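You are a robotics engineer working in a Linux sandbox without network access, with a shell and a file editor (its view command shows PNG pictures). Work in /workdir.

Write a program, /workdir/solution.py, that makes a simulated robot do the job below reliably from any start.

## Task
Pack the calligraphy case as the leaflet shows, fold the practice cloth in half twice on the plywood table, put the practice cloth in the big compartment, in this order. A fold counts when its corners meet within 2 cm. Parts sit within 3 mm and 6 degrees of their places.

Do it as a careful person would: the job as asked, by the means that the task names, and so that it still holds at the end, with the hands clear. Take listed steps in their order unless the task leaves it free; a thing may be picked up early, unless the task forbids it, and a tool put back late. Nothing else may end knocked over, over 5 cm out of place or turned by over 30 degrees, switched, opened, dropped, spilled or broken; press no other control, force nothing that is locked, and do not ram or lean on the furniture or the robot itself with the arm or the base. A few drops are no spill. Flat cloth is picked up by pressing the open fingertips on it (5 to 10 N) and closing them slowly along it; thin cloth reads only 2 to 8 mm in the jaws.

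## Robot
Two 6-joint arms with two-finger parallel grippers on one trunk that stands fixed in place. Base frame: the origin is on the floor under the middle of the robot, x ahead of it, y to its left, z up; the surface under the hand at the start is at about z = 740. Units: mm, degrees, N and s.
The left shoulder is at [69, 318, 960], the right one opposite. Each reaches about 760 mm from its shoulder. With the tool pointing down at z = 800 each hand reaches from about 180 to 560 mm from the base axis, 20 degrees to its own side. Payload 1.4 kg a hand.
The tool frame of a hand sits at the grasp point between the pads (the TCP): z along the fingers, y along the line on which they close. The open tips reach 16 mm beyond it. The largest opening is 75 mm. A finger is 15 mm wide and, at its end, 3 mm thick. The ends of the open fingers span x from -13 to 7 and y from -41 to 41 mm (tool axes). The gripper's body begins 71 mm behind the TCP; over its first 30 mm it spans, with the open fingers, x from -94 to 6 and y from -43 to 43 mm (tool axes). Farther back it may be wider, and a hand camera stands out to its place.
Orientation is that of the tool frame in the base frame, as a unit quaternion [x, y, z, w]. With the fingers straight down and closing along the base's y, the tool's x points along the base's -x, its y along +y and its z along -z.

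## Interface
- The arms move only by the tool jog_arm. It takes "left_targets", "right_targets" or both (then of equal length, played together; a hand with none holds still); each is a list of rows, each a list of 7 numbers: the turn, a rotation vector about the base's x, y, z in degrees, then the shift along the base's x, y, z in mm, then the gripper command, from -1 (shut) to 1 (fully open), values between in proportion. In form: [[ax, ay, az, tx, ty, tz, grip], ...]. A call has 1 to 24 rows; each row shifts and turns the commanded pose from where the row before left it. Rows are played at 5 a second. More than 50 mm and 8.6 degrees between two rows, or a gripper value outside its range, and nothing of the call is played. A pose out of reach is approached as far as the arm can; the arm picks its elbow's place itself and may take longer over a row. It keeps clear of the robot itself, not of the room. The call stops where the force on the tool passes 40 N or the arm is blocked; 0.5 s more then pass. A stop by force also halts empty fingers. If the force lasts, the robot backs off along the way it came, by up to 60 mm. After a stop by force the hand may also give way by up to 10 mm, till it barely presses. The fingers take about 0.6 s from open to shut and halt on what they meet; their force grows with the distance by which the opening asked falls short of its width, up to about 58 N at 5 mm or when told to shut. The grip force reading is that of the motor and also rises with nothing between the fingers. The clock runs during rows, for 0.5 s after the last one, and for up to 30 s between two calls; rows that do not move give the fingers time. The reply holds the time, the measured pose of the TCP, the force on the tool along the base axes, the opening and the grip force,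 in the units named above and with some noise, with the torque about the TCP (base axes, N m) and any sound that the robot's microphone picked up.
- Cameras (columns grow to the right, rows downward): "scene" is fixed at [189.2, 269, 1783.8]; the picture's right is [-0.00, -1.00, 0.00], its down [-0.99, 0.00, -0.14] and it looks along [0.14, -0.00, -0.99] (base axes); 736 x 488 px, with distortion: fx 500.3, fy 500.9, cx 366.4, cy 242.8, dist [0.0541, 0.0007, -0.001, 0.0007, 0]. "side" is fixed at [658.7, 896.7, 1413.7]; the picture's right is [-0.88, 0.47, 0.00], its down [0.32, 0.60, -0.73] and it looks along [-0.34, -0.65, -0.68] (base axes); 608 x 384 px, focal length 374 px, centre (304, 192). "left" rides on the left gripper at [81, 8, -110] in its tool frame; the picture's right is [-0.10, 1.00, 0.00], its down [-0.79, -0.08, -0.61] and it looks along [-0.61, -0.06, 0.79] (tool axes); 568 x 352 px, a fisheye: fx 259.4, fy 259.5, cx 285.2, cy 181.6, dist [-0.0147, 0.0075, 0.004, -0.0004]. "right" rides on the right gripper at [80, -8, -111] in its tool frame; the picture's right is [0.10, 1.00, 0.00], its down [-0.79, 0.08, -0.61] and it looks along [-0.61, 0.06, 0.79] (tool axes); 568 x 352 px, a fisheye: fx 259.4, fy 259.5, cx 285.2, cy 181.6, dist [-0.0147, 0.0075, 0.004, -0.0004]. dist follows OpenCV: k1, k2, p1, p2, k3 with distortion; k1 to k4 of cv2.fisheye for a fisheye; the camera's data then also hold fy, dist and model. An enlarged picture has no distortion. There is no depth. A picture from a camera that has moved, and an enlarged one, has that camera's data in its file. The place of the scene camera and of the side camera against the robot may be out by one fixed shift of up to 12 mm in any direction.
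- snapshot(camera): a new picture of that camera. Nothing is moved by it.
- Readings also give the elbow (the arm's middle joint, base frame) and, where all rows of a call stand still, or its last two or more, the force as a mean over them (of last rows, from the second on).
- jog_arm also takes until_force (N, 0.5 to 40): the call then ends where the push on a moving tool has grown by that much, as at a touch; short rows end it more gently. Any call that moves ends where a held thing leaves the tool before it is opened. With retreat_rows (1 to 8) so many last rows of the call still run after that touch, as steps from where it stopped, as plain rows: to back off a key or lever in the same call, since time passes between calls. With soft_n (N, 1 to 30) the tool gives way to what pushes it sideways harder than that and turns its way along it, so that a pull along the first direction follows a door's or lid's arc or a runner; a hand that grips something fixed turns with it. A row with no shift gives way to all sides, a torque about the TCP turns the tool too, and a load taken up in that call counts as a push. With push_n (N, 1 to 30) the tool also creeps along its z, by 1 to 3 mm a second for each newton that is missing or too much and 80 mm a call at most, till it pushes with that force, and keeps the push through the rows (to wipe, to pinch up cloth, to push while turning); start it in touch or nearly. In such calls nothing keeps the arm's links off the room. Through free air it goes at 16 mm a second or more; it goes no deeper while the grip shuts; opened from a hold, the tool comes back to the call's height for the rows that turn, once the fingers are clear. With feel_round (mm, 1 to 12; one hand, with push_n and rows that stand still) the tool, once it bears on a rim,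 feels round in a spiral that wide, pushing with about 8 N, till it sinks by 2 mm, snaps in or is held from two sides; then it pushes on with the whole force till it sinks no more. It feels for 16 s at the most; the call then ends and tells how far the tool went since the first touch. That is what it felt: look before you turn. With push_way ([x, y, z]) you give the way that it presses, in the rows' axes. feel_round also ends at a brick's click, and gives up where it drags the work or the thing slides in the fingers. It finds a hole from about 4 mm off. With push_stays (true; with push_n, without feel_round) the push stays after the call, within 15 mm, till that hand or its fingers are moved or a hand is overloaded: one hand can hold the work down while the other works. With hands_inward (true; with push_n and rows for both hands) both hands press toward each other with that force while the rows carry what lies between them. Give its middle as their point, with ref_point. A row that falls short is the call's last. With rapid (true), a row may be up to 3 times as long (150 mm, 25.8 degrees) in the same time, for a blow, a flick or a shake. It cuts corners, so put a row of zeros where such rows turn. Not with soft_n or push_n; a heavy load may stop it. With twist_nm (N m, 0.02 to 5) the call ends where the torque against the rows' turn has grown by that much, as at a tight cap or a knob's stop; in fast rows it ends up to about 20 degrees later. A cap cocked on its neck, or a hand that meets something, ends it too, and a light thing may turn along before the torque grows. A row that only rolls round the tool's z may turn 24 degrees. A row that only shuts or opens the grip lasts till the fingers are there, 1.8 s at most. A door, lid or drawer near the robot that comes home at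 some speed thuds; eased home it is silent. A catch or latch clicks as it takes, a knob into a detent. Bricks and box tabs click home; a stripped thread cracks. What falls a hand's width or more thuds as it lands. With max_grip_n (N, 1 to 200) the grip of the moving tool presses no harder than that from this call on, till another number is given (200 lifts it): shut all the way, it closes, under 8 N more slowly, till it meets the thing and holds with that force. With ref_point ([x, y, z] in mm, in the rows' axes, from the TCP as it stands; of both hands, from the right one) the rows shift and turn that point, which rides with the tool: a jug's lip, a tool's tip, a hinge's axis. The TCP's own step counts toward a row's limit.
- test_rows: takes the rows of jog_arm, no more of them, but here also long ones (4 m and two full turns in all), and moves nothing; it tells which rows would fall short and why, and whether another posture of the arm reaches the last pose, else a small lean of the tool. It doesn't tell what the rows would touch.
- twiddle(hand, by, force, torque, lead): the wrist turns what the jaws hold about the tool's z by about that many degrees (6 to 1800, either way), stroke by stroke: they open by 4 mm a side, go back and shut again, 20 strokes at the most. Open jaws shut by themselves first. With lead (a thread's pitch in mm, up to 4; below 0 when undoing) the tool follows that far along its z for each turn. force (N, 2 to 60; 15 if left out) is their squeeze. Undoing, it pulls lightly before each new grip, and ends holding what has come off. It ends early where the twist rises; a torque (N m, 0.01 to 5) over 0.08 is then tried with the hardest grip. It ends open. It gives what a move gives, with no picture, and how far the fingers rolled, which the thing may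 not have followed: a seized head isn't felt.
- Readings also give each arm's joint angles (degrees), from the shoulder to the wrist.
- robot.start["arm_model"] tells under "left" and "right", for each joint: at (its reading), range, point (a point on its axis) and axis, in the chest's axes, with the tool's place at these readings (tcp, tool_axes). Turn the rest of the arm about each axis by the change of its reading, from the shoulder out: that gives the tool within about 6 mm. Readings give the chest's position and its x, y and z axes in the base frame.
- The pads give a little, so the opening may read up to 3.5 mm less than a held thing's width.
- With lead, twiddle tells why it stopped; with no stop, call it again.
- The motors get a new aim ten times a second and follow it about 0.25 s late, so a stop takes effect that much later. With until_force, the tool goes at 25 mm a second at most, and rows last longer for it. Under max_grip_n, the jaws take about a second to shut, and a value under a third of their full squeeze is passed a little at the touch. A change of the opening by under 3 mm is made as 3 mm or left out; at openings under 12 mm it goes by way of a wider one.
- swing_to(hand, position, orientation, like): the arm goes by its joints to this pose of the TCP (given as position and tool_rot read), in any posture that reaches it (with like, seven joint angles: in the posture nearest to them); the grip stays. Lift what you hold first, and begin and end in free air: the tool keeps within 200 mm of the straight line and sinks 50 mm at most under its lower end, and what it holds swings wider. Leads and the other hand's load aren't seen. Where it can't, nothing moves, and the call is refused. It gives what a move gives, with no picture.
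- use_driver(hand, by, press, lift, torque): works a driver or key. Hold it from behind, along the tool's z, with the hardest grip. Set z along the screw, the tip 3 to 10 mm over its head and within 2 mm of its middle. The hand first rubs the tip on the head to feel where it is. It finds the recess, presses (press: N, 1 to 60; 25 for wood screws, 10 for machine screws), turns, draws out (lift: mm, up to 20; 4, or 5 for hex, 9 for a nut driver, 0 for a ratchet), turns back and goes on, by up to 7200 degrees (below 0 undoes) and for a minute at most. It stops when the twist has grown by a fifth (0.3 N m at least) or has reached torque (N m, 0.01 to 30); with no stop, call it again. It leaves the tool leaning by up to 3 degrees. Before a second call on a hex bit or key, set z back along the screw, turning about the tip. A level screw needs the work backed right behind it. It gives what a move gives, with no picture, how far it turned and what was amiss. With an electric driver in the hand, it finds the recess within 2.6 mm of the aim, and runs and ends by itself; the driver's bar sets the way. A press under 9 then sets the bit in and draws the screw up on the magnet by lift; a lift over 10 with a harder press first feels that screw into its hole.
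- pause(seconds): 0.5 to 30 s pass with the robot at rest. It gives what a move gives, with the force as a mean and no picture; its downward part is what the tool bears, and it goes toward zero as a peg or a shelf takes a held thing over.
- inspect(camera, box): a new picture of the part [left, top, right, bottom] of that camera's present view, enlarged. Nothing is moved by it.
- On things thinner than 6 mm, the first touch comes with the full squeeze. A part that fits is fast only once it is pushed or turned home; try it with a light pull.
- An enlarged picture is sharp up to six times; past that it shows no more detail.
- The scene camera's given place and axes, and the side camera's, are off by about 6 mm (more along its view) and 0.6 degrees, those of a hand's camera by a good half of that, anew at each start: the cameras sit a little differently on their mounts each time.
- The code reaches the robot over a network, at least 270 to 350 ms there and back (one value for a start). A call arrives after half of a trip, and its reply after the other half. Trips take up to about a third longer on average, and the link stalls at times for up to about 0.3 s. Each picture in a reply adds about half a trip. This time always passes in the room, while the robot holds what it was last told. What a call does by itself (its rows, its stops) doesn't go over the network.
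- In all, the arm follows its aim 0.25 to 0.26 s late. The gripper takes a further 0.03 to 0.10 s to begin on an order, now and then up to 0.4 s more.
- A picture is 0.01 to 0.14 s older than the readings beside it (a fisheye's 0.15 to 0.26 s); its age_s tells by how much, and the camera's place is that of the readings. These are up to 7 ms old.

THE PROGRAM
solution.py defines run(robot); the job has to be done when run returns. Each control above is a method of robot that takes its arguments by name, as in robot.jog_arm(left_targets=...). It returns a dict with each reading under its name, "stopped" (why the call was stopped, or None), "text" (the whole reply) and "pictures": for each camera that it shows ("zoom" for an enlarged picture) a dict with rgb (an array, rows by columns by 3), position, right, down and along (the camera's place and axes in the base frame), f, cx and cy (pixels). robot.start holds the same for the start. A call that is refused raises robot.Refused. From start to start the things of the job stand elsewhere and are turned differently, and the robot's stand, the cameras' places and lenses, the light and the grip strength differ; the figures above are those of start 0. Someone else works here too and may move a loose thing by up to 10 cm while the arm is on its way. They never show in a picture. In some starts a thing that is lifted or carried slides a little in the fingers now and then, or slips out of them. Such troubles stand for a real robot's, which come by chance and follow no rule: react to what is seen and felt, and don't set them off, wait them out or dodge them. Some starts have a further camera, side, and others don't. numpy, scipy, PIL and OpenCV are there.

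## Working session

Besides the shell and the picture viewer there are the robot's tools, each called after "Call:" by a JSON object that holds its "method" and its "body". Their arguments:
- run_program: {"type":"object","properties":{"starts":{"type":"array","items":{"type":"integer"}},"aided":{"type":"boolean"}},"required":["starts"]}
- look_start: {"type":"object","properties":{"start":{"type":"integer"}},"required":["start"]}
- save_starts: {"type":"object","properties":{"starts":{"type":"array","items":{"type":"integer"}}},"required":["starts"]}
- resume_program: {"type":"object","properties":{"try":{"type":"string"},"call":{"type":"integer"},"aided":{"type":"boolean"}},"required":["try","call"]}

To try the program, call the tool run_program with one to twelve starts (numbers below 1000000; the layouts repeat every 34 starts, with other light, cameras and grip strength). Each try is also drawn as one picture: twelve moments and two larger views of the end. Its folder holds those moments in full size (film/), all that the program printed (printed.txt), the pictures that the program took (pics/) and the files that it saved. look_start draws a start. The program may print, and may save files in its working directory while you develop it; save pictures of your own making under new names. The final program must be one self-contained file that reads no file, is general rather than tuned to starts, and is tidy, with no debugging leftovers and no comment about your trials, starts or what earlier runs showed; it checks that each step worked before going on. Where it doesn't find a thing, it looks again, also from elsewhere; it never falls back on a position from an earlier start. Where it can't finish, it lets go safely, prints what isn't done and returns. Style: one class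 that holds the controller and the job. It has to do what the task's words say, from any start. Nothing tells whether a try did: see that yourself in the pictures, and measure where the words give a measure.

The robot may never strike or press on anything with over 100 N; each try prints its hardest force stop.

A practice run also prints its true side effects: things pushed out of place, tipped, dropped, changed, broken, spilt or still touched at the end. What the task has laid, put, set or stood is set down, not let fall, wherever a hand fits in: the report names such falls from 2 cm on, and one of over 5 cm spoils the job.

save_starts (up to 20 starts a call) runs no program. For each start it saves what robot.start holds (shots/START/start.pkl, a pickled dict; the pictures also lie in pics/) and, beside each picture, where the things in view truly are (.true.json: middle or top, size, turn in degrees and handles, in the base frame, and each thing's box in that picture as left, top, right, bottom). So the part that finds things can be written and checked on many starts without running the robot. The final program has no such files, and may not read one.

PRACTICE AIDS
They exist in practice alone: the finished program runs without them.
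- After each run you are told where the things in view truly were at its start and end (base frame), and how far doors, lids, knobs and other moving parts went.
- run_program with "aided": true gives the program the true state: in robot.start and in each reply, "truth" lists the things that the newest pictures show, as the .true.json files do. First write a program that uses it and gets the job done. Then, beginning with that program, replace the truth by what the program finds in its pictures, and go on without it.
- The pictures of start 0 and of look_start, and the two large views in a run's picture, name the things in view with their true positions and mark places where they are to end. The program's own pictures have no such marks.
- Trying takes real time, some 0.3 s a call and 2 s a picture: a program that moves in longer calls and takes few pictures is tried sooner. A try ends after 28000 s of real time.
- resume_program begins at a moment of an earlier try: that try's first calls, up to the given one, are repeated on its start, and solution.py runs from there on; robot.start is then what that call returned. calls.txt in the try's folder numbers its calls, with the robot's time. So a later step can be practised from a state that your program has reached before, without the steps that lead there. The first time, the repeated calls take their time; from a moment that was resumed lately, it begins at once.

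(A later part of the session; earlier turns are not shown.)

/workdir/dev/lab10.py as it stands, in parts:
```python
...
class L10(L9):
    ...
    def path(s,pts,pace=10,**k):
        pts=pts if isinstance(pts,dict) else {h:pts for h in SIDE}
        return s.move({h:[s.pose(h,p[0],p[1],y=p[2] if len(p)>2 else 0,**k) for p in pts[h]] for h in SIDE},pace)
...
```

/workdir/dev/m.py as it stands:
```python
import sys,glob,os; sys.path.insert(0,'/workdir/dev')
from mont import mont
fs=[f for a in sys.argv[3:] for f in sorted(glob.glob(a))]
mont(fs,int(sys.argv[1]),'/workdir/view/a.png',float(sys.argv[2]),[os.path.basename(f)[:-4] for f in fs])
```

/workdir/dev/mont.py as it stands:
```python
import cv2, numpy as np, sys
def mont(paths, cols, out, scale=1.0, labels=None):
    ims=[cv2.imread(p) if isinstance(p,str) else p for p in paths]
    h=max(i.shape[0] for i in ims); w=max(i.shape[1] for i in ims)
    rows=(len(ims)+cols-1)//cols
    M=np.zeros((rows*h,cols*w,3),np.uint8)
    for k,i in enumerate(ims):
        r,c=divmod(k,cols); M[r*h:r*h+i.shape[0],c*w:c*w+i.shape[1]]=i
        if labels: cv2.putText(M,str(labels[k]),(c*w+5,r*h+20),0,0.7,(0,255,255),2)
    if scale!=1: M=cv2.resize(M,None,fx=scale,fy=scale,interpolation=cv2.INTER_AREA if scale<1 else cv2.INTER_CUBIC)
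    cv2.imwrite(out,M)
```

Call:
{"method": "run_program", "body": {"starts": [358,373,41,366], "aided": true}}

```text
start 358: the program ran to its end; ended at 84 s after 48 calls; force stops 0; side effects: none; picture: runs/062_start358/film.png
truly, at the start (base frame, mm): beige writing brush middle [363.0, 428.0, 764.0], turned -90.0 degrees; brass paperweight middle [262.0, 500.0, 757.0], turned -55.0 degrees; brown writing brush middle [363.0, 388.0, 764.0], turned -90.0 degrees; brass paperweight middle [421.0, 515.0, 755.0], turned 174.0 degrees; ink stone middle [229.0, 269.0, 760.0], turned -145.0 degrees; black ink bottle middle [436.0, 343.0, 782.0], turned -90.0 degrees; stone seal middle [479.0, 240.0, 768.0], turned 138.0 degrees; seal paste pot middle [496.0, 291.0, 760.0], turned -90.0 degrees; ink stone cover middle [363.0, 244.0, 755.0], turned 18.0 degrees; paste pot cover middle [498.0, 367.0, 763.0], turned -90.0 degrees; practice cloth middle [365.0, 70.0, 741.0], its own corners [[190.0, 214.0, 741.0], [188.0, -60.0, 741.0], [531.0, -67.0, 741.0], [533.0, 205.0, 741.0]], 100% lying open; plywood table top [548.0, 55.0, 740.0], turned 90.0 degrees; big compartment top [348.0, -195.0, 744.0], turned -90.0 degrees; calligraphy parts board middle [363.0, 375.0, 750.0], turned -90.0 degrees; calligraphy case middle [348.0, -290.0, 753.0], turned -90.0 degrees; calligraphy leaflet middle [658.0, -44.0, 873.0], turned -73.0 degrees
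truly, at the end (base frame, mm): beige writing brush middle [363.0, 428.0, 764.0], turned -90.0 degrees; brass paperweight middle [262.0, 500.0, 757.0], turned -55.0 degrees; brown writing brush middle [363.0, 388.0, 764.0], turned -90.0 degrees; brass paperweight middle [421.0, 515.0, 755.0], turned 174.0 degrees; ink stone middle [229.0, 269.0, 760.0], turned -145.0 degrees; black ink bottle middle [436.0, 343.0, 782.0], turned -90.0 degrees; stone seal middle [479.0, 240.0, 768.0], turned 138.0 degrees; seal paste pot middle [496.0, 291.0, 760.0], turned -90.0 degrees; ink stone cover middle [363.0, 244.0, 755.0], turned 18.0 degrees; paste pot cover middle [498.0, 367.0, 763.0], turned -90.0 degrees; practice cloth middle [377.0, 70.0, 741.0], its own corners [[207.0, 218.0, 741.0], [198.0, -56.0, 741.0], [541.0, -66.0, 741.0], [550.0, 199.0, 741.0]], 100% lying open; plywood table top [548.0, 55.0, 740.0], turned 90.0 degrees; big compartment top [348.0, -195.0, 744.0], turned -90.0 degrees; blue letter tile middle [388.0, -639.0, 780.0], turned -90.0 degrees; orange letter tile middle [388.0, -681.0, 780.0], turned -90.0 degrees; letter rail middle [321.0, -702.0, 759.0], turned -90.0 degrees

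start 373: the program ran to its end; ended at 80 s after 49 calls; force stops 0; side effects: none; picture: runs/062_start373/film.png
truly, at the start (base frame, mm): beige writing brush middle [413.0, 528.0, 764.0], turned -90.0 degrees; brass paperweight middle [265.0, 436.0, 758.0], turned -58.0 degrees; brown writing brush middle [413.0, 488.0, 764.0], turned -90.0 degrees; brass paperweight middle [405.0, 613.0, 749.0], turned 84.0 degrees; ink stone middle [283.0, 341.0, 758.0], turned 12.0 degrees; black ink bottle middle [265.0, 532.0, 782.0], turned -39.0 degrees; stone seal middle [628.0, 529.0, 750.0], turned 137.0 degrees; seal paste pot middle [593.0, 584.0, 756.0], turned 157.0 degrees; ink stone cover middle [408.0, 405.0, 757.0], turned -90.0 degrees; paste pot cover middle [548.0, 467.0, 763.0], turned -90.0 degrees; practice cloth middle [414.0, 169.0, 741.0], its own corners [[240.0, 314.0, 741.0], [237.0, 40.0, 741.0], [581.0, 32.0, 741.0], [583.0, 305.0, 741.0]], 100% lying open; plywood table top [598.0, 155.0, 740.0], turned 90.0 degrees; big compartment top [398.0, -95.0, 744.0], turned -90.0 degrees; calligraphy parts board middle [413.0, 475.0, 750.0], turned -90.0 degrees; calligraphy case middle [398.0, -190.0, 753.0], turned -90.0 degrees
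truly, at the end (base frame, mm): beige writing brush middle [413.0, 528.0, 764.0], turned -90.0 degrees; brass paperweight middle [265.0, 436.0, 758.0], turned -58.0 degrees; brown writing brush middle [413.0, 488.0, 764.0], turned -90.0 degrees; brass paperweight middle [405.0, 613.0, 749.0], turned 84.0 degrees; ink stone middle [283.0, 341.0, 758.0], turned 12.0 degrees; black ink bottle middle [265.0, 532.0, 782.0], turned -39.0 degrees; stone seal middle [628.0, 529.0, 750.0], turned 137.0 degrees; seal paste pot middle [593.0, 584.0, 756.0], turned 157.0 degrees; ink stone cover middle [408.0, 405.0, 757.0], turned -90.0 degrees; paste pot cover middle [548.0, 467.0, 763.0], turned -90.0 degrees; practice cloth middle [421.0, 169.0, 741.0], its own corners [[244.0, 312.0, 741.0], [245.0, 43.0, 741.0], [587.0, 34.0, 741.0], [586.0, 299.0, 741.0]], 100% lying open; plywood table top [598.0, 155.0, 740.0], turned 90.0 degrees; big compartment top [398.0, -95.0, 744.0], turned -90.0 degrees; letter rail middle [371.0, -602.0, 759.0], turned -90.0 degrees; blue letter tile middle [438.0, -539.0, 780.0], turned -90.0 degrees; orange letter tile middle [438.0, -581.0, 780.0], turned -90.0 degrees

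start 41: the program ran to its end; ended at 79 s after 47 calls; force stops 0; side effects: none; picture: runs/062_start41/film.png
truly, at the start (base frame, mm): beige writing brush middle [363.0, 628.0, 764.0], turned -90.0 degrees; brass paperweight middle [305.0, 709.0, 755.0], turned -52.0 degrees; brown writing brush middle [363.0, 588.0, 764.0], turned -90.0 degrees; brass paperweight middle [456.0, 691.0, 758.0], turned 75.0 degrees; ink stone middle [218.0, 499.0, 760.0], turned -15.0 degrees; black ink bottle middle [436.0, 543.0, 782.0], turned -90.0 degrees; stone seal middle [288.0, 439.0, 768.0], turned -169.0 degrees; seal paste pot middle [496.0, 491.0, 760.0], turned -90.0 degrees; ink stone cover middle [358.0, 505.0, 757.0], turned -90.0 degrees; paste pot cover middle [498.0, 567.0, 763.0], turned -90.0 degrees; practice cloth middle [365.0, 269.0, 741.0], its own corners [[190.0, 412.0, 741.0], [190.0, 139.0, 741.0], [531.0, 132.0, 744.0], [533.0, 405.0, 741.0]], 100% lying open; plywood table top [548.0, 255.0, 740.0], turned 90.0 degrees; big compartment top [348.0, 5.0, 744.0], turned -90.0 degrees; calligraphy case middle [348.0, -90.0, 753.0], turned -90.0 degrees; calligraphy parts board middle [363.0, 575.0, 750.0], turned -90.0 degrees; calligraphy leaflet middle [622.0, 135.0, 873.0], turned -100.0 degrees
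truly, at the end (base frame, mm): beige writing brush middle [363.0, 628.0, 764.0], turned -90.0 degrees; brass paperweight middle [305.0, 709.0, 755.0], turned -52.0 degrees; brown writing brush middle [363.0, 588.0, 764.0], turned -90.0 degrees; brass paperweight middle [456.0, 691.0, 758.0], turned 75.0 degrees; ink stone middle [218.0, 499.0, 760.0], turned -15.0 degrees; black ink bottle middle [436.0, 543.0, 782.0], turned -90.0 degrees; stone seal middle [288.0, 439.0, 768.0], turned -169.0 degrees; seal paste pot middle [496.0, 491.0, 760.0], turned -90.0 degrees; ink stone cover middle [358.0, 505.0, 757.0], turned -90.0 degrees; paste pot cover middle [498.0, 567.0, 763.0], turned -90.0 degrees; practice cloth middle [367.0, 267.0, 741.0], its own corners [[192.0, 411.0, 741.0], [192.0, 137.0, 741.0], [531.0, 131.0, 741.0], [535.0, 402.0, 741.0]], 100% lying open; plywood table top [548.0, 255.0, 740.0], turned 90.0 degrees; big compartment top [348.0, 5.0, 744.0], turned -90.0 degrees; letter rail middle [321.0, -502.0, 759.0], turned -90.0 degrees; red letter tile middle [388.0, -523.0, 780.0], turned -90.0 degrees; orange letter tile middle [388.0, -481.0, 780.0], turned -90.0 degrees

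start 366: the program ran to its end; ended at 108 s after 60 calls; force stops 0; side effects: none; picture: runs/062_start366/film.png
truly, at the start (base frame, mm): beige writing brush middle [414.0, 522.0, 764.0], turned -89.0 degrees; brass paperweight middle [375.0, 421.0, 758.0], turned -93.0 degrees; brown writing brush middle [415.0, 482.0, 764.0], turned -89.0 degrees; brass paperweight middle [462.0, 600.0, 755.0], turned -112.0 degrees; ink stone middle [265.0, 350.0, 760.0], turned 177.0 degrees; black ink bottle middle [203.0, 536.0, 756.0], turned -89.0 degrees; stone seal middle [483.0, 394.0, 777.0], turned 126.0 degrees; seal paste pot middle [389.0, 334.0, 756.0], turned -41.0 degrees; ink stone cover middle [590.0, 564.0, 755.0], turned -159.0 degrees; paste pot cover middle [550.0, 462.0, 763.0], turned -89.0 degrees; practice cloth middle [415.0, 169.0, 741.0], its own corners [[240.0, 314.0, 741.0], [238.0, 40.0, 741.0], [581.0, 32.0, 741.0], [583.0, 305.0, 741.0]], 100% lying open; plywood table top [598.0, 155.0, 740.0], turned 90.0 degrees; big compartment top [398.0, -95.0, 744.0], turned -90.0 degrees; calligraphy parts board middle [415.0, 469.0, 750.0], turned -89.0 degrees; calligraphy case middle [398.0, -190.0, 753.0], turned -90.0 degrees
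truly, at the end (base frame, mm): beige writing brush middle [414.0, 522.0, 764.0], turned -89.0 degrees; brass paperweight middle [375.0, 421.0, 758.0], turned -93.0 degrees; brown writing brush middle [415.0, 482.0, 764.0], turned -89.0 degrees; brass paperweight middle [462.0, 600.0, 755.0], turned -112.0 degrees; ink stone middle [265.0, 350.0, 760.0], turned 177.0 degrees; black ink bottle middle [203.0, 536.0, 756.0], turned -89.0 degrees; stone seal middle [483.0, 394.0, 777.0], turned 126.0 degrees; seal paste pot middle [389.0, 334.0, 756.0], turned -41.0 degrees; ink stone cover middle [590.0, 564.0, 755.0], turned -159.0 degrees; paste pot cover middle [550.0, 462.0, 763.0], turned -89.0 degrees; practice cloth middle [435.0, 172.0, 741.0], its own corners [[270.0, 326.0, 741.0], [252.0, 52.0, 741.0], [594.0, 31.0, 741.0], [611.0, 294.0, 741.0]], 100% lying open; plywood table top [598.0, 155.0, 740.0], turned 90.0 degrees; big compartment top [398.0, -95.0, 744.0], turned -90.0 degrees; letter rail middle [371.0, -602.0, 759.0], turned -90.0 degrees; blue letter tile middle [438.0, -539.0, 780.0], turned -90.0 degrees; orange letter tile middle [438.0, -581.0, 780.0], turned -90.0 degrees
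```

```bash
cd /workdir; for s in 358 373 41 366; do grep -h '##\|FAIL' runs/062_start$s/log.txt | cut -c1-200; ls runs/062_start$s/x*; done; python dev/m.py 4 0.6 'runs/062_start358/x*' 'runs/062_start373/x*' 'runs/062_start41/x*' 'runs/062_start366/x*'
```

```text
[ 38    55] ## C [344,281] [359,74] -1 
[ 48    82] ## C [345,280] [372,75] -2 
[ 48    82] ## free 10 ? ?
runs/062_start358/x00_cloth.png
runs/062_start358/x01_cloth.png
[ 39    53] ## C [348,279] [417,174] -2 
[ 49    79] ## C [353,275] [422,172] -3 
[ 49    79] ## free 10 ? ?
runs/062_start373/x00_cloth.png
runs/062_start373/x01_cloth.png
[ 39    56] ## C [353,279] [369,270] -1 
[ 47    78] ## C [351,278] [370,268] -1 
[ 47    78] ## free 8 ? ?
runs/062_start41/x00_cloth.png
runs/062_start41/x01_cloth.png
[ 39    54] ## C [344,278] [415,172] -1 
[ 49    79] ## C [342,276] [431,174] -4 
[ 60   106] ## C [341,279] [436,176] -4 
[ 60   106] ## free 21 ? ?
runs/062_start366/x00_cloth.png
runs/062_start366/x01_cloth.png
runs/062_start366/x02_cloth.png
```

View /workdir/view/a.png

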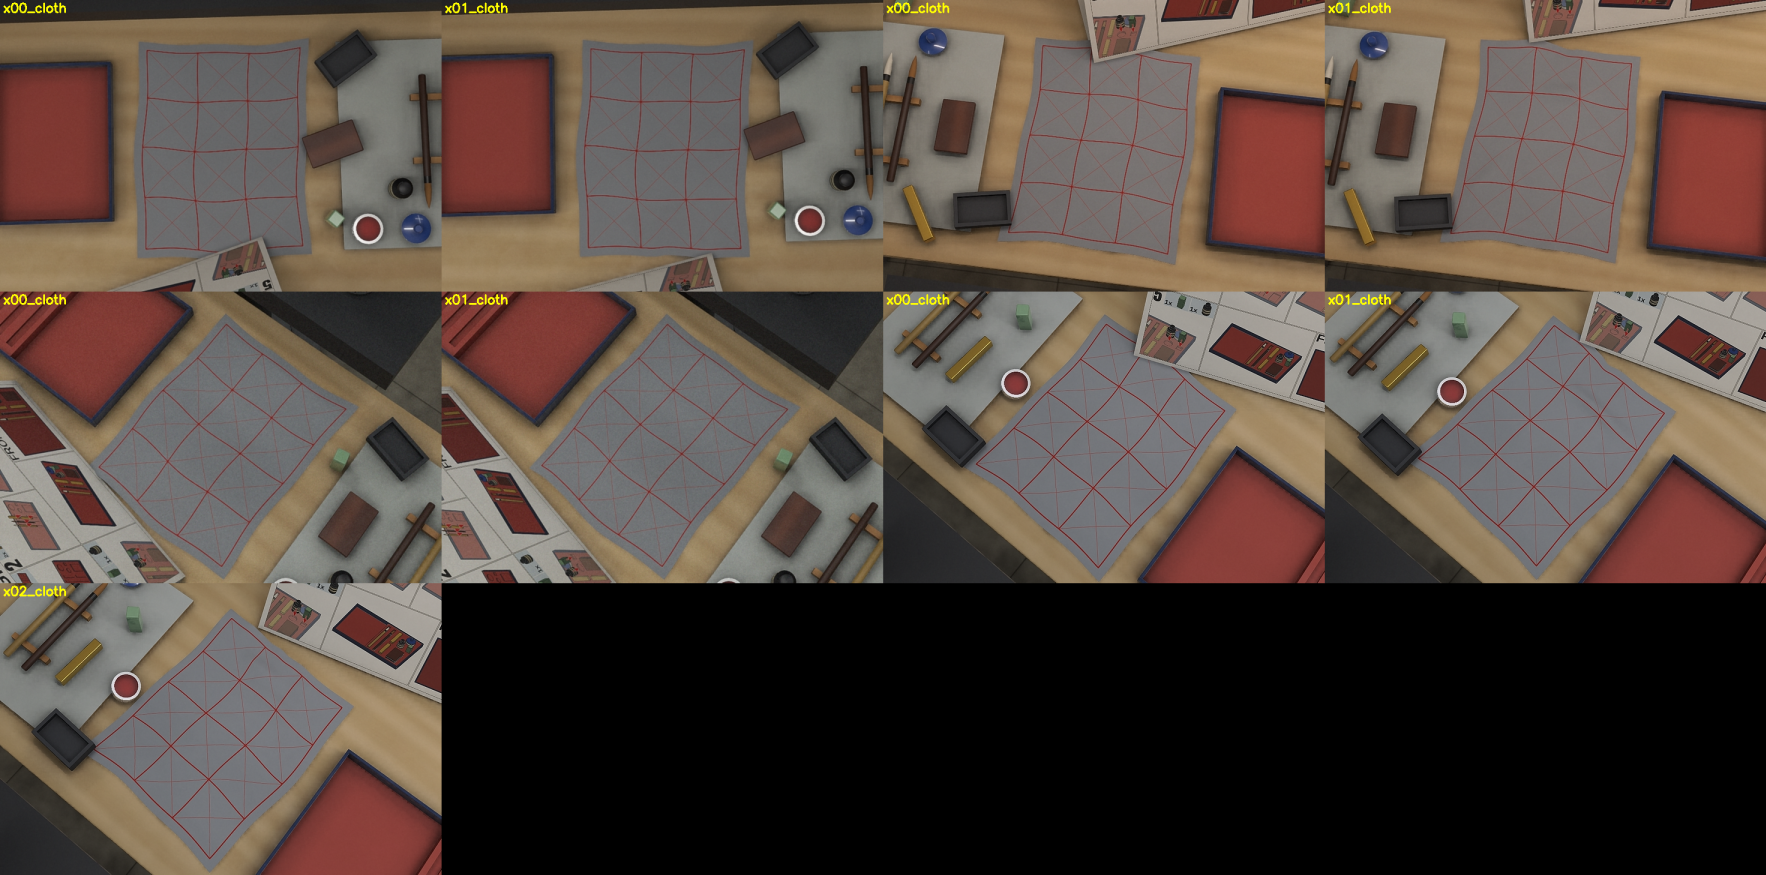

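```bash
cd /workdir; cat dev/full_.py | head -60; python - <<'E'
import glob,os,collections
R=collections.defaultdict(list)
for d in glob.glob('runs/*_start*'):
    fs=[os.path.getmtime(f) for f in glob.glob(d+'/*')+glob.glob(d+'/pics/*')]
    if fs: R[os.path.basename(d)[:3]].append((min(fs),max(fs),len(glob.glob(d+'/pics/*.png'))))
for k in sorted(R)[-14:]:
    v=R[k]; print(k,len(v),'%.0f min'%((max(x[1] for x in v)-min(x[0] for x in v))/60),[round((x[1]-x[0])/60) for x in v],[x[2] for x in v])
E
```

```text
"""dev only: the whole job, traced; works aided or not"""
from lab31 import *
import rig
BUDGET=1150
_get=Recorder.__getattr__
def limited(s,name):
    if STATE.n>BUDGET: raise KeyboardInterrupt('budget')
    return _get(s,name)
Recorder.__getattr__=limited
class Base(Job):
    shots=0; tag=''
    def hand_view(s,hand):
        v=Job.hand_view(s,hand); STATE.view=v; return v
    def pack(s,part):
        checkpoint(s,'p%d'%[p is part for p in s.parts].index(True)); Job.pack(s,part)
        if part is s.parts[-1]: checkpoint(s,'packed'); log('## packed')
    def stow(s): checkpoint(s,'stow'); Job.stow(s)
class Traced(Cloth,Base): pass
def run(robot):
    j=STATE.job=Traced(Recorder(robot))
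    try: j.do()
    except BaseException as e: log(traceback.format_exc()); print('CRASH',repr(e)[:200],'at call',STATE.n)
    log('## end cpu',time.process_time())
049 10 29972112 min [29972111, 29972095, 29972108, 29972110, 29972110, 29972109, 29972112, 29972111, 29972112, 29972095] [116, 45, 95, 126, 97, 98, 131, 110, 105, 52]
050 1 29972119 min [29972119] [17]
051 12 29972145 min [29972142, 29972143, 29972143, 29972143, 29972142, 29972142, 29972143, 29972144, 29972143, 29972145, 29972142, 29972145] [51, 47, 45, 51, 47, 48, 50, 50, 52, 65, 48, 56]
052 12 29972173 min [29972171, 29972171, 29972171, 29972172, 29972170, 29972172, 29972172, 29972173, 29972171, 29972170, 29972170, 29972172] [49, 49, 54, 56, 49, 53, 54, 58, 50, 54, 51, 58]
053 1 29972187 min [29972187] [12]
054 12 29972214 min [29972208, 29972208, 29972209, 29972208, 29972209, 29972214, 29972208, 29972208, 29972209, 29972209, 29972208, 29972208] [39, 46, 48, 41, 45, 93, 44, 45, 42, 46, 42, 47]
055 12 29972234 min [29972231, 29972232, 29972230, 29972231, 29972231, 29972234, 29972231, 29972231, 29972231, 29972231, 29972231, 29972231] [45, 53, 48, 46, 46, 73, 45, 44, 44, 44, 48, 45]
056 12 29972268 min [29972252, 29972252, 29972252, 29972253, 29972253, 29972255, 29972258, 29972252, 29972253, 29972268, 29972253, 29972253] [43, 46, 42, 48, 42, 72, 121, 44, 44, 235, 49, 45]
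057 12 29972280 min [29972278, 29972279, 29972279, 29972279, 29972279, 29972278, 29972279, 29972280, 29972279, 29972279, 29972279, 29972279] [45, 51, 48, 52, 47, 47, 56, 55, 49, 53, 48, 49]
058 12 29972294 min [29972293, 29972292, 29972293, 29972291, 29972292, 29972293, 29972293, 29972293, 29972293, 29972293, 29972293, 29972294] [49, 43, 46, 43, 40, 44, 43, 52, 48, 51, 44, 43]
059 12 29972341 min [29972326, 29972316, 29972319, 29972341, 29972330, 29972333, 29972319, 29972338, 29972337, 29972338, 29972322, 29972317] [202, 48, 71, 336, 213, 252, 66, 356, 268, 288, 108, 44]
060 12 29972474 min [29972469, 29972467, 29972424, 29972466, 29972466, 29972445, 29972465, 29972463, 29972473, 29972474, 29972466, 29972458] [317, 323, 182, 343, 313, 254, 297, 335, 418, 411, 317, 243]
061 9 29972517 min [29972516, 29972517, 29972516, 29972515, 29972515, 29972503, 29972515, 29972516, 29972514] [45, 49, 46, 42, 44, 22, 42, 51, 41]
062 4 29972525 min [29972524, 29972524, 29972524, 29972525] [23, 22, 23, 25]
```

```bash
cd /workdir; grep -h 'end cpu' runs/060*/log.txt; python - <<'E'
import glob,os,collections
for k in ('060','062'):
  for d in sorted(glob.glob('runs/%s_start*'%k)):
    fs=[t for t in (os.path.getmtime(f) for f in glob.glob(d+'/*')+glob.glob(d+'/pics/*')) if t>1e9]
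    print(d,round((max(fs)-min(fs))/60,1),round(min(fs)/60)%1000,round(max(fs)/60)%1000)
E
```

```text
[831  1511] ## end cpu 136.289009251
[888  1556] ## end cpu 140.783000749
[864  1530] ## end cpu 130.360011389
[1027  1726] ## end cpu 176.676125672
[859  1550] ## end cpu 133.696845411
[701  1271] ## end cpu 95.441634686
[873  1507] ## end cpu 136.444922323
[892  1537] ## end cpu 169.755273991
[682  1159] ## end cpu 128.24603682
[311   553] ## end cpu 139.23783511
[1023  1697] ## end cpu 178.166893542
[879  1549] ## end cpu 141.021646147
runs/060_start340 59.2 405 465
runs/060_start345 63.1 404 467
runs/060_start349 62.2 404 466
runs/060_start353 69.9 404 473
runs/060_start355 60.6 405 466
runs/060_start356 54.0 404 458
runs/060_start358 57.7 405 463
runs/060_start362 60.5 405 466
runs/060_start366 39.8 405 445
runs/060_start371 20.2 404 424
runs/060_start372 70.4 404 474
runs/060_start373 63.5 405 469
runs/062_start358 2.1 522 524
runs/062_start366 3.2 522 525
runs/062_start373 2.1 522 524
runs/062_start41 2.2 522 524
```

```bash
cd /workdir; wc -l src/*; cat src/60_parts.py
```

```text
   191 src/10_geometry.py
   301 src/20_vision.py
   202 src/30_things.py
    60 src/35_ground.py
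   363 src/37_search.py
   189 src/38_cloth_model.py
   385 src/40_control.py
   103 src/50_find.py
   509 src/60_parts.py
   373 src/70_cloth.py
    27 src/90_run.py
  2703 total

    # -------------------------------------------------------------------------------- planning moves

    def seats(self, part):
        """Every pose in which the part would be packed."""
        base = self.case.pose if part.base is None else squared(part.base.pose, UP)
        packed = [other for other in self.parts if other.packed and other.name == part.name]
        spins = turn(Z, np.arange(0, 360, 360 / (part.symmetry or 12)))
        return np.array([base @ seat @ spin for seat in part.seats for spin in spins
                         if all(norm(origin(base @ seat) - origin(o.pose)) > 20
                                for o in packed if o is not part)])

    def misfit(self, part, pose):
        """The seat nearest to a pose, how far the pose is beside it at most, above it and along it."""
        seats = self.seats(part)
        if not part.symmetry:
            seats = seats[:1] @ turn(Z, heading((inverse(seats[0]) @ pose)[:3, 0]))
        points = part.shape.points[part.shape.points[:, 2] < 12 - part.height / 2 + 0.1]
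        off = apply(pose, points) - apply(seats, points)
        k = norm(off).max(1).argmin()
        return Record(seat=seats[k], beside=norm(off[k, :, :2]).max(), above=off[k, :, 2].max(),
                      along=abs((inverse(seats[k]) @ pose)[X, 3]))

    def stops(self, part, field):
        """Free, level places where the part can be set down on its way, and what each costs.

        A squat part may also be set down leaning; it then settles by itself.
        """
        floors = [(self.case.pose @ shift(COMPARTMENT + (x, y, 0)), 0, 0)
                  for x in (-65, 0, 65) for y in (-35, 0, 40)]
        if len(part.stances) > 1:
            floors += [(self.board.pose @ shift((x, y, BOARD_TOP)), 0, 5)
                       for x, y in ((-110, -60), (-20, -60), (70, -60), (110, 40))]
        elif not part.drop:
            floors += [(floors[k][0], 20, 40) for k in (4, 7)]
        poses, costs = [], []
        for floor, lean, cost in floors:
            for number, stance in enumerate(part.stances):
                for pose in turn(Y, lean) @ turn(Z, np.arange(0, 360, 30)) @ stance:
                    poses.append(floor @ grounded(part, pose, 0))
                    costs.append(cost + 5 * number)
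        poses = np.array(poses)
        free = headroom(widened(field, 8), apply(poses, part.skin[::3])).min(1) > -1
        return poses[free], np.array(costs, float)[free]

    def strain(self, hand, T, spans, field):
        """What it costs to open or close the fingers at tool poses; infinite where it cannot be."""
        tilt = angle_between(T[..., :3, 2], -UP)
        spans = np.broadcast_to(np.ceil(spans), tilt.shape)
        margin, room, cramped = np.full((3, *tilt.shape), -1.0)
        near = (tilt < 66) & (spans < 67)
        margin[near] = np.minimum(self.reach_margin(hand, T[near]),
                                  self.reach_margin(hand, lift(14) @ T[near]))
        for span in np.unique(spans[margin > 2]):
            points, keep_off = hand_points(span, 10)
            chosen = np.argwhere((margin > 2) & (spans == span))
            for chunk in np.array_split(chosen, 1 + len(chosen) // 2000):
                index = tuple(chunk.T)
                placed = apply(T[index], points)
                room[index] = (headroom(field, placed) - keep_off).min(1)
                cramped[index] = np.maximum(0, 195 - placed[..., 0].min(1))
        cost = 0.1 + (tilt / 12) ** 2 + np.maximum(0, 10 - margin) + 2 * np.maximum(0, 2 - room)
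        return np.where(room > 0, cost + cramped / 2, np.inf)

    def ways_askew(self, part, hand, onward, field):
        """A few ways to take a part that no square grasp suits, with their costs."""
        ways = []
        for grasp, cost in zip(part.grasps, onward):
            T = part.pose @ grasp.pose
            if np.isfinite(cost) and T[2, 2] < -0.5 and abs(T[2, 1]) < 0.5:
                poses, costs = askew(part, grasp)
                costs = costs + cost + self.strain(hand, poses, grasp.width, field)
                ways += [(c, pose, grasp) for c, pose in zip(costs, poses) if np.isfinite(c)]
        found = []
        for cost, pose, grasp in sorted(ways, key=lambda way: way[0]):
            entry = straddled(part, grasp, pose)
            if entry and np.isfinite(self.strain(hand, part.pose @ entry.pose[None], entry.span, field)):
                found.append(Record(cost=cost, hand=hand, grasp=grasp, entry=entry))
            if len(found) == 30:
                break
        return found

    def plan(self, part):
        """The first grasp on the cheapest way to the part's seat, by way of stops; None without one."""
        part.pose, field = in_stance(part), self.obstacles(part)
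        stops, tolls = self.stops(part, field)
        seats = lift(part.drop) @ self.seats(part)
        poses = np.concatenate([stops, seats, part.pose[None]])
        holds, spans, prices = (np.array([getattr(grasp, key) for grasp in part.grasps])
                                for key in ('pose', 'span', 'cost'))
        strains = {hand: self.strain(hand, poses[:, None] @ holds, spans, field) + prices
                   for hand in SIDE}
        strains['left'][len(stops):-1] = np.inf
        strains['right'][len(stops):-1] *= np.where(prices < 10, 4, np.inf)
        to_go = np.r_[np.full(len(stops), np.inf), np.zeros(len(seats))]
        for _ in range(4):
            onward = {hand: (strain[:-1] + to_go[:, None]).min(0) for hand, strain in strains.items()}
            totals = np.array([strains[hand] + onward[hand] for hand in SIDE])
            to_go[:len(stops)] = totals[:, :len(stops)].min((0, 2)) + tolls + 25
        ways = [Record(cost=cost, hand=hand, grasp=grasp, entry=grasp)
                for hand, costs in zip(SIDE, totals[:, -1])
                for grasp, cost in zip(part.grasps, costs) if np.isfinite(cost)]
        if len(ways) < 3:
            for hand in SIDE:
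                ways += self.ways_askew(part, hand, onward[hand] + prices + 10, field)
        for way in sorted(ways, key=lambda way: way.cost + 12 * part.missed.count((way.hand, id(way.grasp))))[:25]:
            T = part.pose @ way.entry.pose
            if self.allowed(way.hand, T, self.approach(way.hand, part, T)):
                return Record(**vars(way), source=part.pose, to_go=to_go, stops=len(stops),
                              places=inverse(self.case.pose) @ poses[:-1])
        return None

    def destination(self, part, plan):
        """The best place for the part as the hand now holds it, and whether that is its seat."""
        places, field = self.case.pose @ plan.places, self.obstacles(part)
        for hold, slack in ((inverse(self.arms[plan.hand].hold), 2.5), (plan.grasp.pose, 0)):
            costs = self.strain(plan.hand, lift(slack) @ places @ hold, plan.grasp.width, field)
            costs[plan.stops:] *= np.inf if plan.hand == 'left' or plan.grasp.cost >= 10 else 4
            costs += np.minimum(plan.to_go, 1000)
            for k in np.argsort(costs)[:np.isfinite(costs).sum()]:
                if self.allowed(plan.hand, places[k] @ hold):
                    return places[k], k >= plan.stops
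        return plan.source, False

    def drags(self, part):
        """Shifts that would bring a part off what it leans on and to a freer place, the best first."""
        field, ground = self.obstacles(part), height_field([*self.bodies(part), self.leaflet, self.trunk])
        feet = apply(part.pose, part.skin) * (1, 1, 0)
        feet[:, 2] = 1 - headroom(ground, feet).max()
        holds, spans = (np.array([getattr(grasp, key) for grasp in part.grasps]) for key in ('pose', 'span'))
        found = []
        for length, bearing in zip(*grid((45, 70, 95), range(0, 360, 20))):
            step = apply(turn(Z, bearing), (length, 0, 0))
            caught = (headroom(ground, feet + np.linspace(0, 1, 11)[:, None, None] * step) < 0).sum(1)
            if not caught[-1] and np.diff(caught).max() <= 0 and self.on_table(feet[::20] + step):
                goal = settled(part, shift(step) @ squared(part.pose, UP), field)
                cost = min(self.strain(hand, goal @ holds, spans + 6, field).min() for hand in SIDE)
                found.append((min(cost, 99) + length / 30 + norm(origin(goal - self.board.pose)) / 15, step))
        return [step for _, step in sorted(found, key=lambda pair: pair[0])]

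    def plan_rake(self, part):
        """A hand and the tool poses with which its shut fingertips drag the part to a freer place."""
        field, (points, keep_off) = self.obstacles(part), hand_points(0)
        level = squared(part.pose, UP)
        height = apply(level, part.shape.points)[:, 2].max() - level[2, 3]
        top = origin(part.pose) + (height - 3 * part.hollow) * UP
        bearing, tilt, spin = grid(range(0, 360, 20), range(0, 56, 6), range(0, 360, 30))
        tools = turn(Z, bearing) @ turn(Y, -tilt) @ turn(Z, spin) @ DOWN @ lift(-16)
        for step in self.drags(part)[:12]:
            ways, options = shift(top + np.outer((0, 0.5, 1), step))[:, None] @ tools, []
            room = (headroom(field, apply(ways, points)) - keep_off).min((0, 2))
            for hand in SIDE:
                margin = np.minimum(self.reach_margin(hand, ways).min(0), self.reach_margin(hand, lift(15) @ ways[0]))
                cost = (tilt / 12) ** 2 + np.maximum(0, 8 - margin) + np.maximum(0, 8 - room)
                cost += np.maximum(0, 195 - apply(ways[0], points)[..., 0].min(1)) / 2
                options += [(cost[k], hand, ways[:, k]) for k in np.flatnonzero((margin > 2) & (room > 2))]
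            for _, hand, way in sorted(options, key=lambda option: option[0])[:30:3]:
                if self.allowed(hand, *way[::-1]):
                    return hand, way
        raise RuntimeError(f'no hand can reach the {part.name} where it lies')

    def opening(self, T, width, field):
        """The widest gap, of a few, with which the fingers fit round the part at this tool pose."""
        for extra in (24, 18, 14):
            points, keep_off = hand_points(width, extra + 2)
            if width + extra <= 75 and (headroom(field, apply(lift(1.5) @ T, points)) > keep_off).all():
                return width + extra
        return min(width + 10, 75)

    # -------------------------------------------------------------------------------- handling parts

    def take_turn(self, hand):
        self.park('left' if hand == 'right' else 'right', 20)

    def approach(self, hand, part, T):
        """The pose above a grasp from which the fingers go down round the part."""
        above = shift(headroom_needed(part, T) * unit(UP - T[2, 1] * T[:3, 1])) @ T
        return above if self.reach_margin(hand, above) > 1 else lift(14) @ T

    def run_up(self, hand, T, above):
        """A pose about at one above another, from which every joint has some way to go."""
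        errors = self.arms[hand].errors
        links, start = true_links(hand, np.array([T, above]), errors)
        way = np.nan_to_num(start - links)
        way = np.where(way < 0, -1, 1) * np.maximum(np.abs(way), (0.6, 0.6, 0.6, 0.8, 0.8, 1.0))
        start = true_pose(hand, links + way, errors)
        return start if self.reach_margin(hand, start) > -1 else T

    def nudge(self, hand, turns):
        """A way by which the joints turn that far, each with some run-up."""
        end = self.links(hand) + turns
        start = end - np.sign(turns) * np.maximum(np.abs(turns), 0.6)
        return true_pose(hand, np.array([start, end]), self.arms[hand].errors)

    def measure_hold(self, hand, view, fresh=False, resting=False):
        """Fit the pose of the held part in the hand. False if it is not seen there.

        One picture hardly tells depth. So a part that rests keeps its height, and one that is no
        longer fresh in the hand can only have slipped up or down; a brush, only along itself.
        A brush's pitch does not count: it pivots level as it is laid down.
        """
        arm = self.arms[hand]
        part, tool = arm.held, self.tool(hand)
        others, expected, fits = self.bodies(part), tool @ arm.hold, []
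        if hardly_seen(part, expected):
            return True
        tips = squared(tool @ lift(10), UP, -tool[:3, Z])
        pitches = (0,) if part.drop or part.shape.polished else (0, 12, -12)
        across, down = fresh or part.drop, not (resting or part.drop)
        for spread, slips in ((0.5 + fresh, [(0, 0)]), (4, grid(pitches, (0, 1)))):
            spreads = [0.7 + 0.3 * fresh, 0.05 if part.drop else 1 + spread if resting else 3 * spread,
                       0.7 + 0.8 * fresh, spread if across else 0.15, 0.4 + 0.2 * fresh,
                       spread if down else 0.15 + 0.25 * fresh]
            for pitch, slide in np.reshape(slips, (2, -1)).T:
                part.pose = tips @ turn(Y, pitch) @ inverse(tips) @ expected
                prior = unknown(part, doubt_about(part.pose, tips, spreads), expected)
                if slide:
                    axis = tips[:3, X if across else Z]
                    way = project(view, origin(part.pose) + axis) - project(view, origin(part.pose))
                    slid = best_slide(view, [part], 24, others, 4) @ way / max(way @ way, 0.5)
                    part.pose = shift(slid * axis) @ part.pose
                fit = align([view], [part], [prior], [9, 6, 4, 3, 2] if spread > 2 else [5, 3, 2], others, 3)
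                fits.append(Record(edges=fit.share[0] - 0.08 * len(fits[:1]), pose=part.pose))
            if fits[0].edges > 0.8:
                break
        best = max(fits, key=lambda fit: fit.edges)
        part.pose = best.pose if best.edges > 0.4 else expected
        arm.hold = inverse(tool) @ part.pose
        return best.edges > 0.4

    def holds(self, hand, width):
        return width - 5 < self.arms[hand].gap < width + 4

    def close_in(self, hand, T, above, gap, slack):
        """Line open fingers up within slack, and go down to a grasp. False if they are not there."""
        for _ in range(3):
            self.move({hand: [self.run_up(hand, above, lift(10) @ above), above]}, 6,
                      {hand: gap / 37.5 - 1}, learn=True)
            if norm(origin(self.tool(hand) - above)[:2]) < slack:
                break
        self.move({hand: T}, 6)
        if self.tool(hand)[2, 3] > T[2, 3] + 1.2:
            self.move({hand: T}, 6)
        return norm(origin(self.tool(hand) - T)) < 5

    def pick(self, part, plan):
        """Take up a part. False if it was not as planned, and the hand is empty."""
        hand, grasp, entry = plan.hand, plan.grasp, plan.entry
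        arm, field = self.arms[hand], self.obstacles(part)
        self.take_turn(hand)
        hover = self.raised(hand, part.pose @ entry.pose, HOVER)
        views = [self.look_aside(hand, hover)] if part.doubtful else []
        if not self.travel(hand, hover, max(entry.span + 14, 45)):
            part.missed.append((hand, id(grasp)))
            return False
        self.cross_check(part, [*views, self.inspect_part(hand, part)], 5)
        if part.pose is None:
            return False
        part.pose = nearest_twin(part, plan.source)
        T, change = part.pose @ entry.pose, untwist(inverse(plan.source) @ part.pose)
        if (norm(change[:3]) > 12 or norm(change[3:]) > 10
                or np.isinf(self.strain(hand, lift(0.7) @ T[None], entry.span, field))):
            return False
        gap = self.opening(T, entry.span, field)
        if self.close_in(hand, T, self.approach(hand, part, T), gap, (gap - entry.span) / 6):
            self.set_gap(hand, grasp.width - 1, 3 if entry is grasp else 8)
            self.set_gap(hand, 0, 2)
        rolled = part.shape.polished and (arm.gap > 16.6) != (grasp.width > 17)
        if rolled or not self.holds(hand, grasp.width):
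            if self.holds(hand, grasp.width):
                part.pose = part.pose @ turn(X, 90)
            else:
                part.missed.append((hand, id(grasp)))
            self.release(hand, gap)
            self.inspect_part(hand, part, 0.8)
            return False
        view = self.look(hand)
        hold = inverse(self.tool(hand)) @ part.pose
        hold = squared(hold, np.array([0.0, 1, 0]), hold[:3, :3] @ grasp.pose[:3, 1])
        arm.held, arm.hold = part, shift((0, -apply(hold, origin(grasp.pose))[1], 0)) @ hold
        self.measure_hold(hand, view, fresh=True, resting=entry is grasp)
        return True

    def release(self, hand, gap):
        """Open the fingers to a gap and lift the hand clear. If they jam on something, they ease off."""
        arm, width = self.arms[hand], self.arms[hand].gap
        if arm.held:
            arm.held.pose = self.tool(hand) @ arm.hold
        arm.grip, arm.held = max(arm.grip, (arm.gap - 4) / 37.5 - 1), None
        arm.leads = (arm.leads + LEADS) / 2
        self.set_gap(hand, gap, 4)
        if arm.gap < gap - 5 and not (self.set_gap(hand, gap, 2) and arm.gap > gap - 5):
            self.set_gap(hand, (width + 2 * arm.gap) / 3 - 1, 2)
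        here = self.tool(hand)
        self.move({hand: [self.raised(hand, here, height) for height in (12, HOVER + 10)]}, 10)

    def set_down(self, hand, T):
        """Lower the held part onto a floor, with the tool at this pose."""
        near = self.raised(hand, T, 7)
        for _ in range(2):
            if not self.move({hand: [self.run_up(hand, near, lift(10) @ near), near]}, 7, learn=True):
                return
            if norm(origin(self.tool(hand) - near)) < 3:
                break
        for depth in (1.5, 3, 5):
            if not self.move({hand: lift(-depth) @ T}, 3) or self.tool(hand)[2, 3] < T[2, 3] + 1:
                return

    def aim(self, hand, part, seat):
        """The turns of shoulder and wrist that put the held part on its pocket's rim, centred.

        Also gives how many mm a degree of each joint moves the part.
        """
        arm = self.arms[hand]
        links = self.links(hand) + np.vstack([np.zeros(6), 0.1 * np.eye(6)])
        poses = inverse(seat) @ true_pose(hand, links, arm.errors) @ arm.hold
        foot = part.height / 2 * UP
        miss = np.c_[apply(poses, -foot) + foot - part.depth * UP,
                     part.radius * poses[:, 1, 0] if part.symmetry else links[:, 5] - links[0, 5]]
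        slope, turns, used = (miss[1:] - miss[0]) / 0.1, np.zeros(6), [1, 3, 4, 5]
        turns[used] = np.linalg.solve(slope[used].T, -miss[0])
        return turns, norm(slope)

    def insert(self, hand, part):
        """Line the held part up over its seat and lower it in. False if it did not go in.

        The joints stick and slip, so the fewer move, the better the aim: the wrist alone lines
        the part up, and the shoulder alone takes it past the rim.
        """
        arm, shoulder_only = self.arms[hand], np.eye(6)[1]
        for _ in range(5):
            seat = self.misfit(part, part.pose).seat
            T = lift(part.depth) @ seat @ inverse(arm.hold)
            if self.reach_margin(hand, T) < 1:
                return False
            links = true_links(hand, T, arm.errors)
            per_mm = shoulder_only * np.degrees(1 / levers(hand, links, origin(arm.hold))[1])
            T = true_pose(hand, links + 6.5 * per_mm, arm.errors)
            path = [self.run_up(hand, T, lift(10) @ T), T]
            for nudge in range(9):
                if not self.move({hand: path}, 5, learn=True):
                    return False
                view = self.look(hand)
                if not view.placed or not self.measure_hold(hand, view):
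                    return False
                turns, reach = self.aim(hand, part, seat)
                wrong = np.abs(turns) * reach > (0.8 if part.drop else 0.4) + 0.04 * nudge
                lost = abs(turns[1] / per_mm[1] + 6.5) > 6
                wrong[1] = False
                if lost or not wrong.any():
                    break
                path = self.nudge(hand, turns * wrong)
            if lost or np.abs(turns * reach)[3:].max() > 1.6:
                continue
            past_rim = true_pose(hand, self.links(hand) + turns * shoulder_only - 2.5 * per_mm, arm.errors)
            if not self.move({hand: [past_rim, lift(part.drop - 2) @ seat @ inverse(arm.hold)]}, 3):
                return False
            self.measure_hold(hand, self.look(hand))
            fit = self.misfit(part, part.pose)
            if fit.above < max(part.drop + 2.5, 0.65 * part.depth) and fit.beside < 2.4:
                return True
        return False

    def check_seat(self, hand, part):
        """Measure a part in its pocket from two sides. A brush's tuft tells how it lies in line with it."""
        seat = self.misfit(part, part.pose).seat
        views = [self.inspect_part(hand, part), self.look_aside(hand, self.tool(hand))]
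        self.cross_check(part, views, 1.5)
        if part.drop:
            poses = [by_tuft(part, seat, view, self.bodies(part)) for view in views if view.placed]
            poses = [pose for pose in poses if pose is not None]
            in_line = part.pose is not None and np.abs(
                apply(inverse(seat) @ part.pose, part.shape.points)[:, Y]).max() < 9.5
            if len(poses) + in_line >= 2:
                part.pose = shift(origin(poses[-1] - poses[0]) / 2) @ poses[0]

    def slide(self, part):
        """Draw a brush along its pocket, held by the upper half that stands out of it."""
        hand, arm, field = 'right', self.arms['right'], self.obstacles(part)
        seat = self.misfit(part, part.pose).seat
        part.pose = nearest_twin(part, seat)
        poses = lift(part.drop) @ seat @ np.array([grasp.pose for grasp in part.grasps])
        T = poses[self.strain(hand, poses, 12, field).argmin()]
        gap = self.opening(T, 12, field)
        self.take_turn(hand)
        self.travel(hand, self.raised(hand, T, 25), gap)
        if self.look(hand).placed and self.close_in(hand, lift(-0.5) @ T, lift(8) @ T, gap, 2):
            self.set_gap(hand, 11, 3)
            self.set_gap(hand, 0, 2)
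        if self.holds(hand, 12) and self.look(hand).placed:
            arm.held, arm.hold = part, inverse(self.tool(hand)) @ part.pose
            for _ in range(5):
                turns, reach = self.aim(hand, part, lift(part.pose[2, 3] - seat[2, 3] - part.depth) @ seat)
                wrong = (np.abs(turns) * reach > 0.6) & np.isin(np.arange(6), (3, 4))
                if not wrong.any() or not self.move({hand: self.nudge(hand, turns * wrong)}, 5, learn=True):
                    break
                self.look(hand)
        self.release(hand, gap)
        part.pose = shift(origin(part.pose - seat) * (1, 1, 0)) @ seat
        self.check_seat(hand, part)

    def carry(self, part, plan):
        """Bring the held part to its seat or to a stop on the way, and let go of it there.

        A part that lay badly in its pocket goes to a stop first, to be taken afresh.
        """
        hand, arm, width = plan.hand, self.arms[plan.hand], plan.grasp.width
        plan.to_go[plan.stops:] += 100 * (self.misfit(part, part.pose).beside < 15)
        self.move({hand: [self.raised(hand, self.tool(hand), height) for height in (8, HOVER)]}, 8)
        for _ in range(4):
            if not self.holds(hand, width):
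                break
            place, final = self.destination(part, plan)
            hover = self.raised(hand, place @ inverse(arm.hold), HOVER - 10 + final * part.depth)
            if not self.travel(hand, hover):
                continue
            view = self.look(hand)
            if not view.placed:
                self.survey()
                continue
            self.measure_hold(hand, view)
            if self.reach_margin(hand, place @ inverse(arm.hold)) < 1:
                continue
            if not final:
                self.set_down(hand, place @ inverse(arm.hold))
            elif not self.insert(hand, part):
                plan.to_go[plan.stops:] += 40
                self.move({hand: self.raised(hand, self.tool(hand), 20)}, 8)
                continue
            if self.holds(hand, width):
                self.release(hand, self.opening(self.tool(hand), width, self.obstacles(part)))
                if final:
                    part.pose = self.misfit(part, part.pose).seat
                    self.check_seat(hand, part)
                else:
                    self.inspect_part(hand, part)
                return
        if self.holds(hand, width):
            raise RuntimeError(f'the {part.name} could not be set down')
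        self.release(hand, 75)
        part.pose = None

    def rake(self, part):
        """Drag a part that is hard to take to a freer place, the shut fingertips in it or pressed on it."""
        hand, way = self.plan_rake(part)
        self.take_turn(hand)
        self.travel(hand, self.raised(hand, way[0], HOVER), 0)
        before = origin(part.pose)
        self.inspect_part(hand, part)
        if part.pose is None or norm(origin(part.pose) - before) > 10:
            return
        way = shift(origin(part.pose) - before) @ way
        self.move({hand: [lift(15) @ way[0], lift(8) @ way[0]]}, 8)
        self.move({hand: way[0]}, 3, press=0 if part.hollow else 7)
        self.move({hand: way[1:]}, 8, press=0 if part.hollow else 7)
        self.move({hand: [self.raised(hand, self.tool(hand), height) for height in (18, HOVER + 15)]}, 8)
        part.pose = shift(origin(way[-1] - way[0])) @ part.pose
        part.missed, part.doubtful = [], True
        view = self.inspect_part(hand, part)
        if part.pose is not None:
            self.cross_check(part, [view, self.look_aside(hand, self.tool(hand))], 5)

    def put_down(self, hand):
        """Lower whatever a hand holds onto what is under it, and let go."""
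        arm = self.arms[hand]
        if arm.held or arm.grip < -0.9:
            points = hand_points(arm.gap)[0]
            if arm.held:
                points = np.vstack([points, apply(arm.hold, arm.held.skin)])
            room = headroom(self.obstacles(arm.held), apply(self.tool(hand), points)).min()
            if room > 2:
                self.move({hand: self.raised(hand, self.tool(hand), 1 - room)}, 8)
            self.release(hand, min(arm.gap + 16, 75))

    def advance(self, part):
        """Take a part one step nearer to its seat."""
        plan = self.plan(part)
        if plan is None or len(part.missed) > 2:
            self.rake(part)
        elif self.pick(part, plan):
            part.missed, part.doubtful = [], False
            self.carry(part, plan)
        else:
            part.doubtful = not part.drop

    def pack(self, part):
        troubles = slides = 0
        for _ in range(20):
            if part.pose is None:
                self.seek(part)
            fit = self.misfit(part, part.pose)
            part.packed = (fit.beside < 2.8 and fit.above < min(3.5, 0.55 * part.depth + 0.4 * slides)
                           and not (part.drop and fit.along > 1.8 + 0.15 * slides))
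            if part.packed:
                return
            try:
                if part.drop and fit.beside < 4 + fit.along < 16 and slides < 5:
                    slides += 1
                    self.slide(part)
                else:
                    self.advance(part)
            except RuntimeError:
                troubles += 1
                if troubles > 3:
                    raise
                for hand in SIDE:
                    self.put_down(hand)
                self.survey()
        raise RuntimeError(f'the {part.name} would not go into its place')
```

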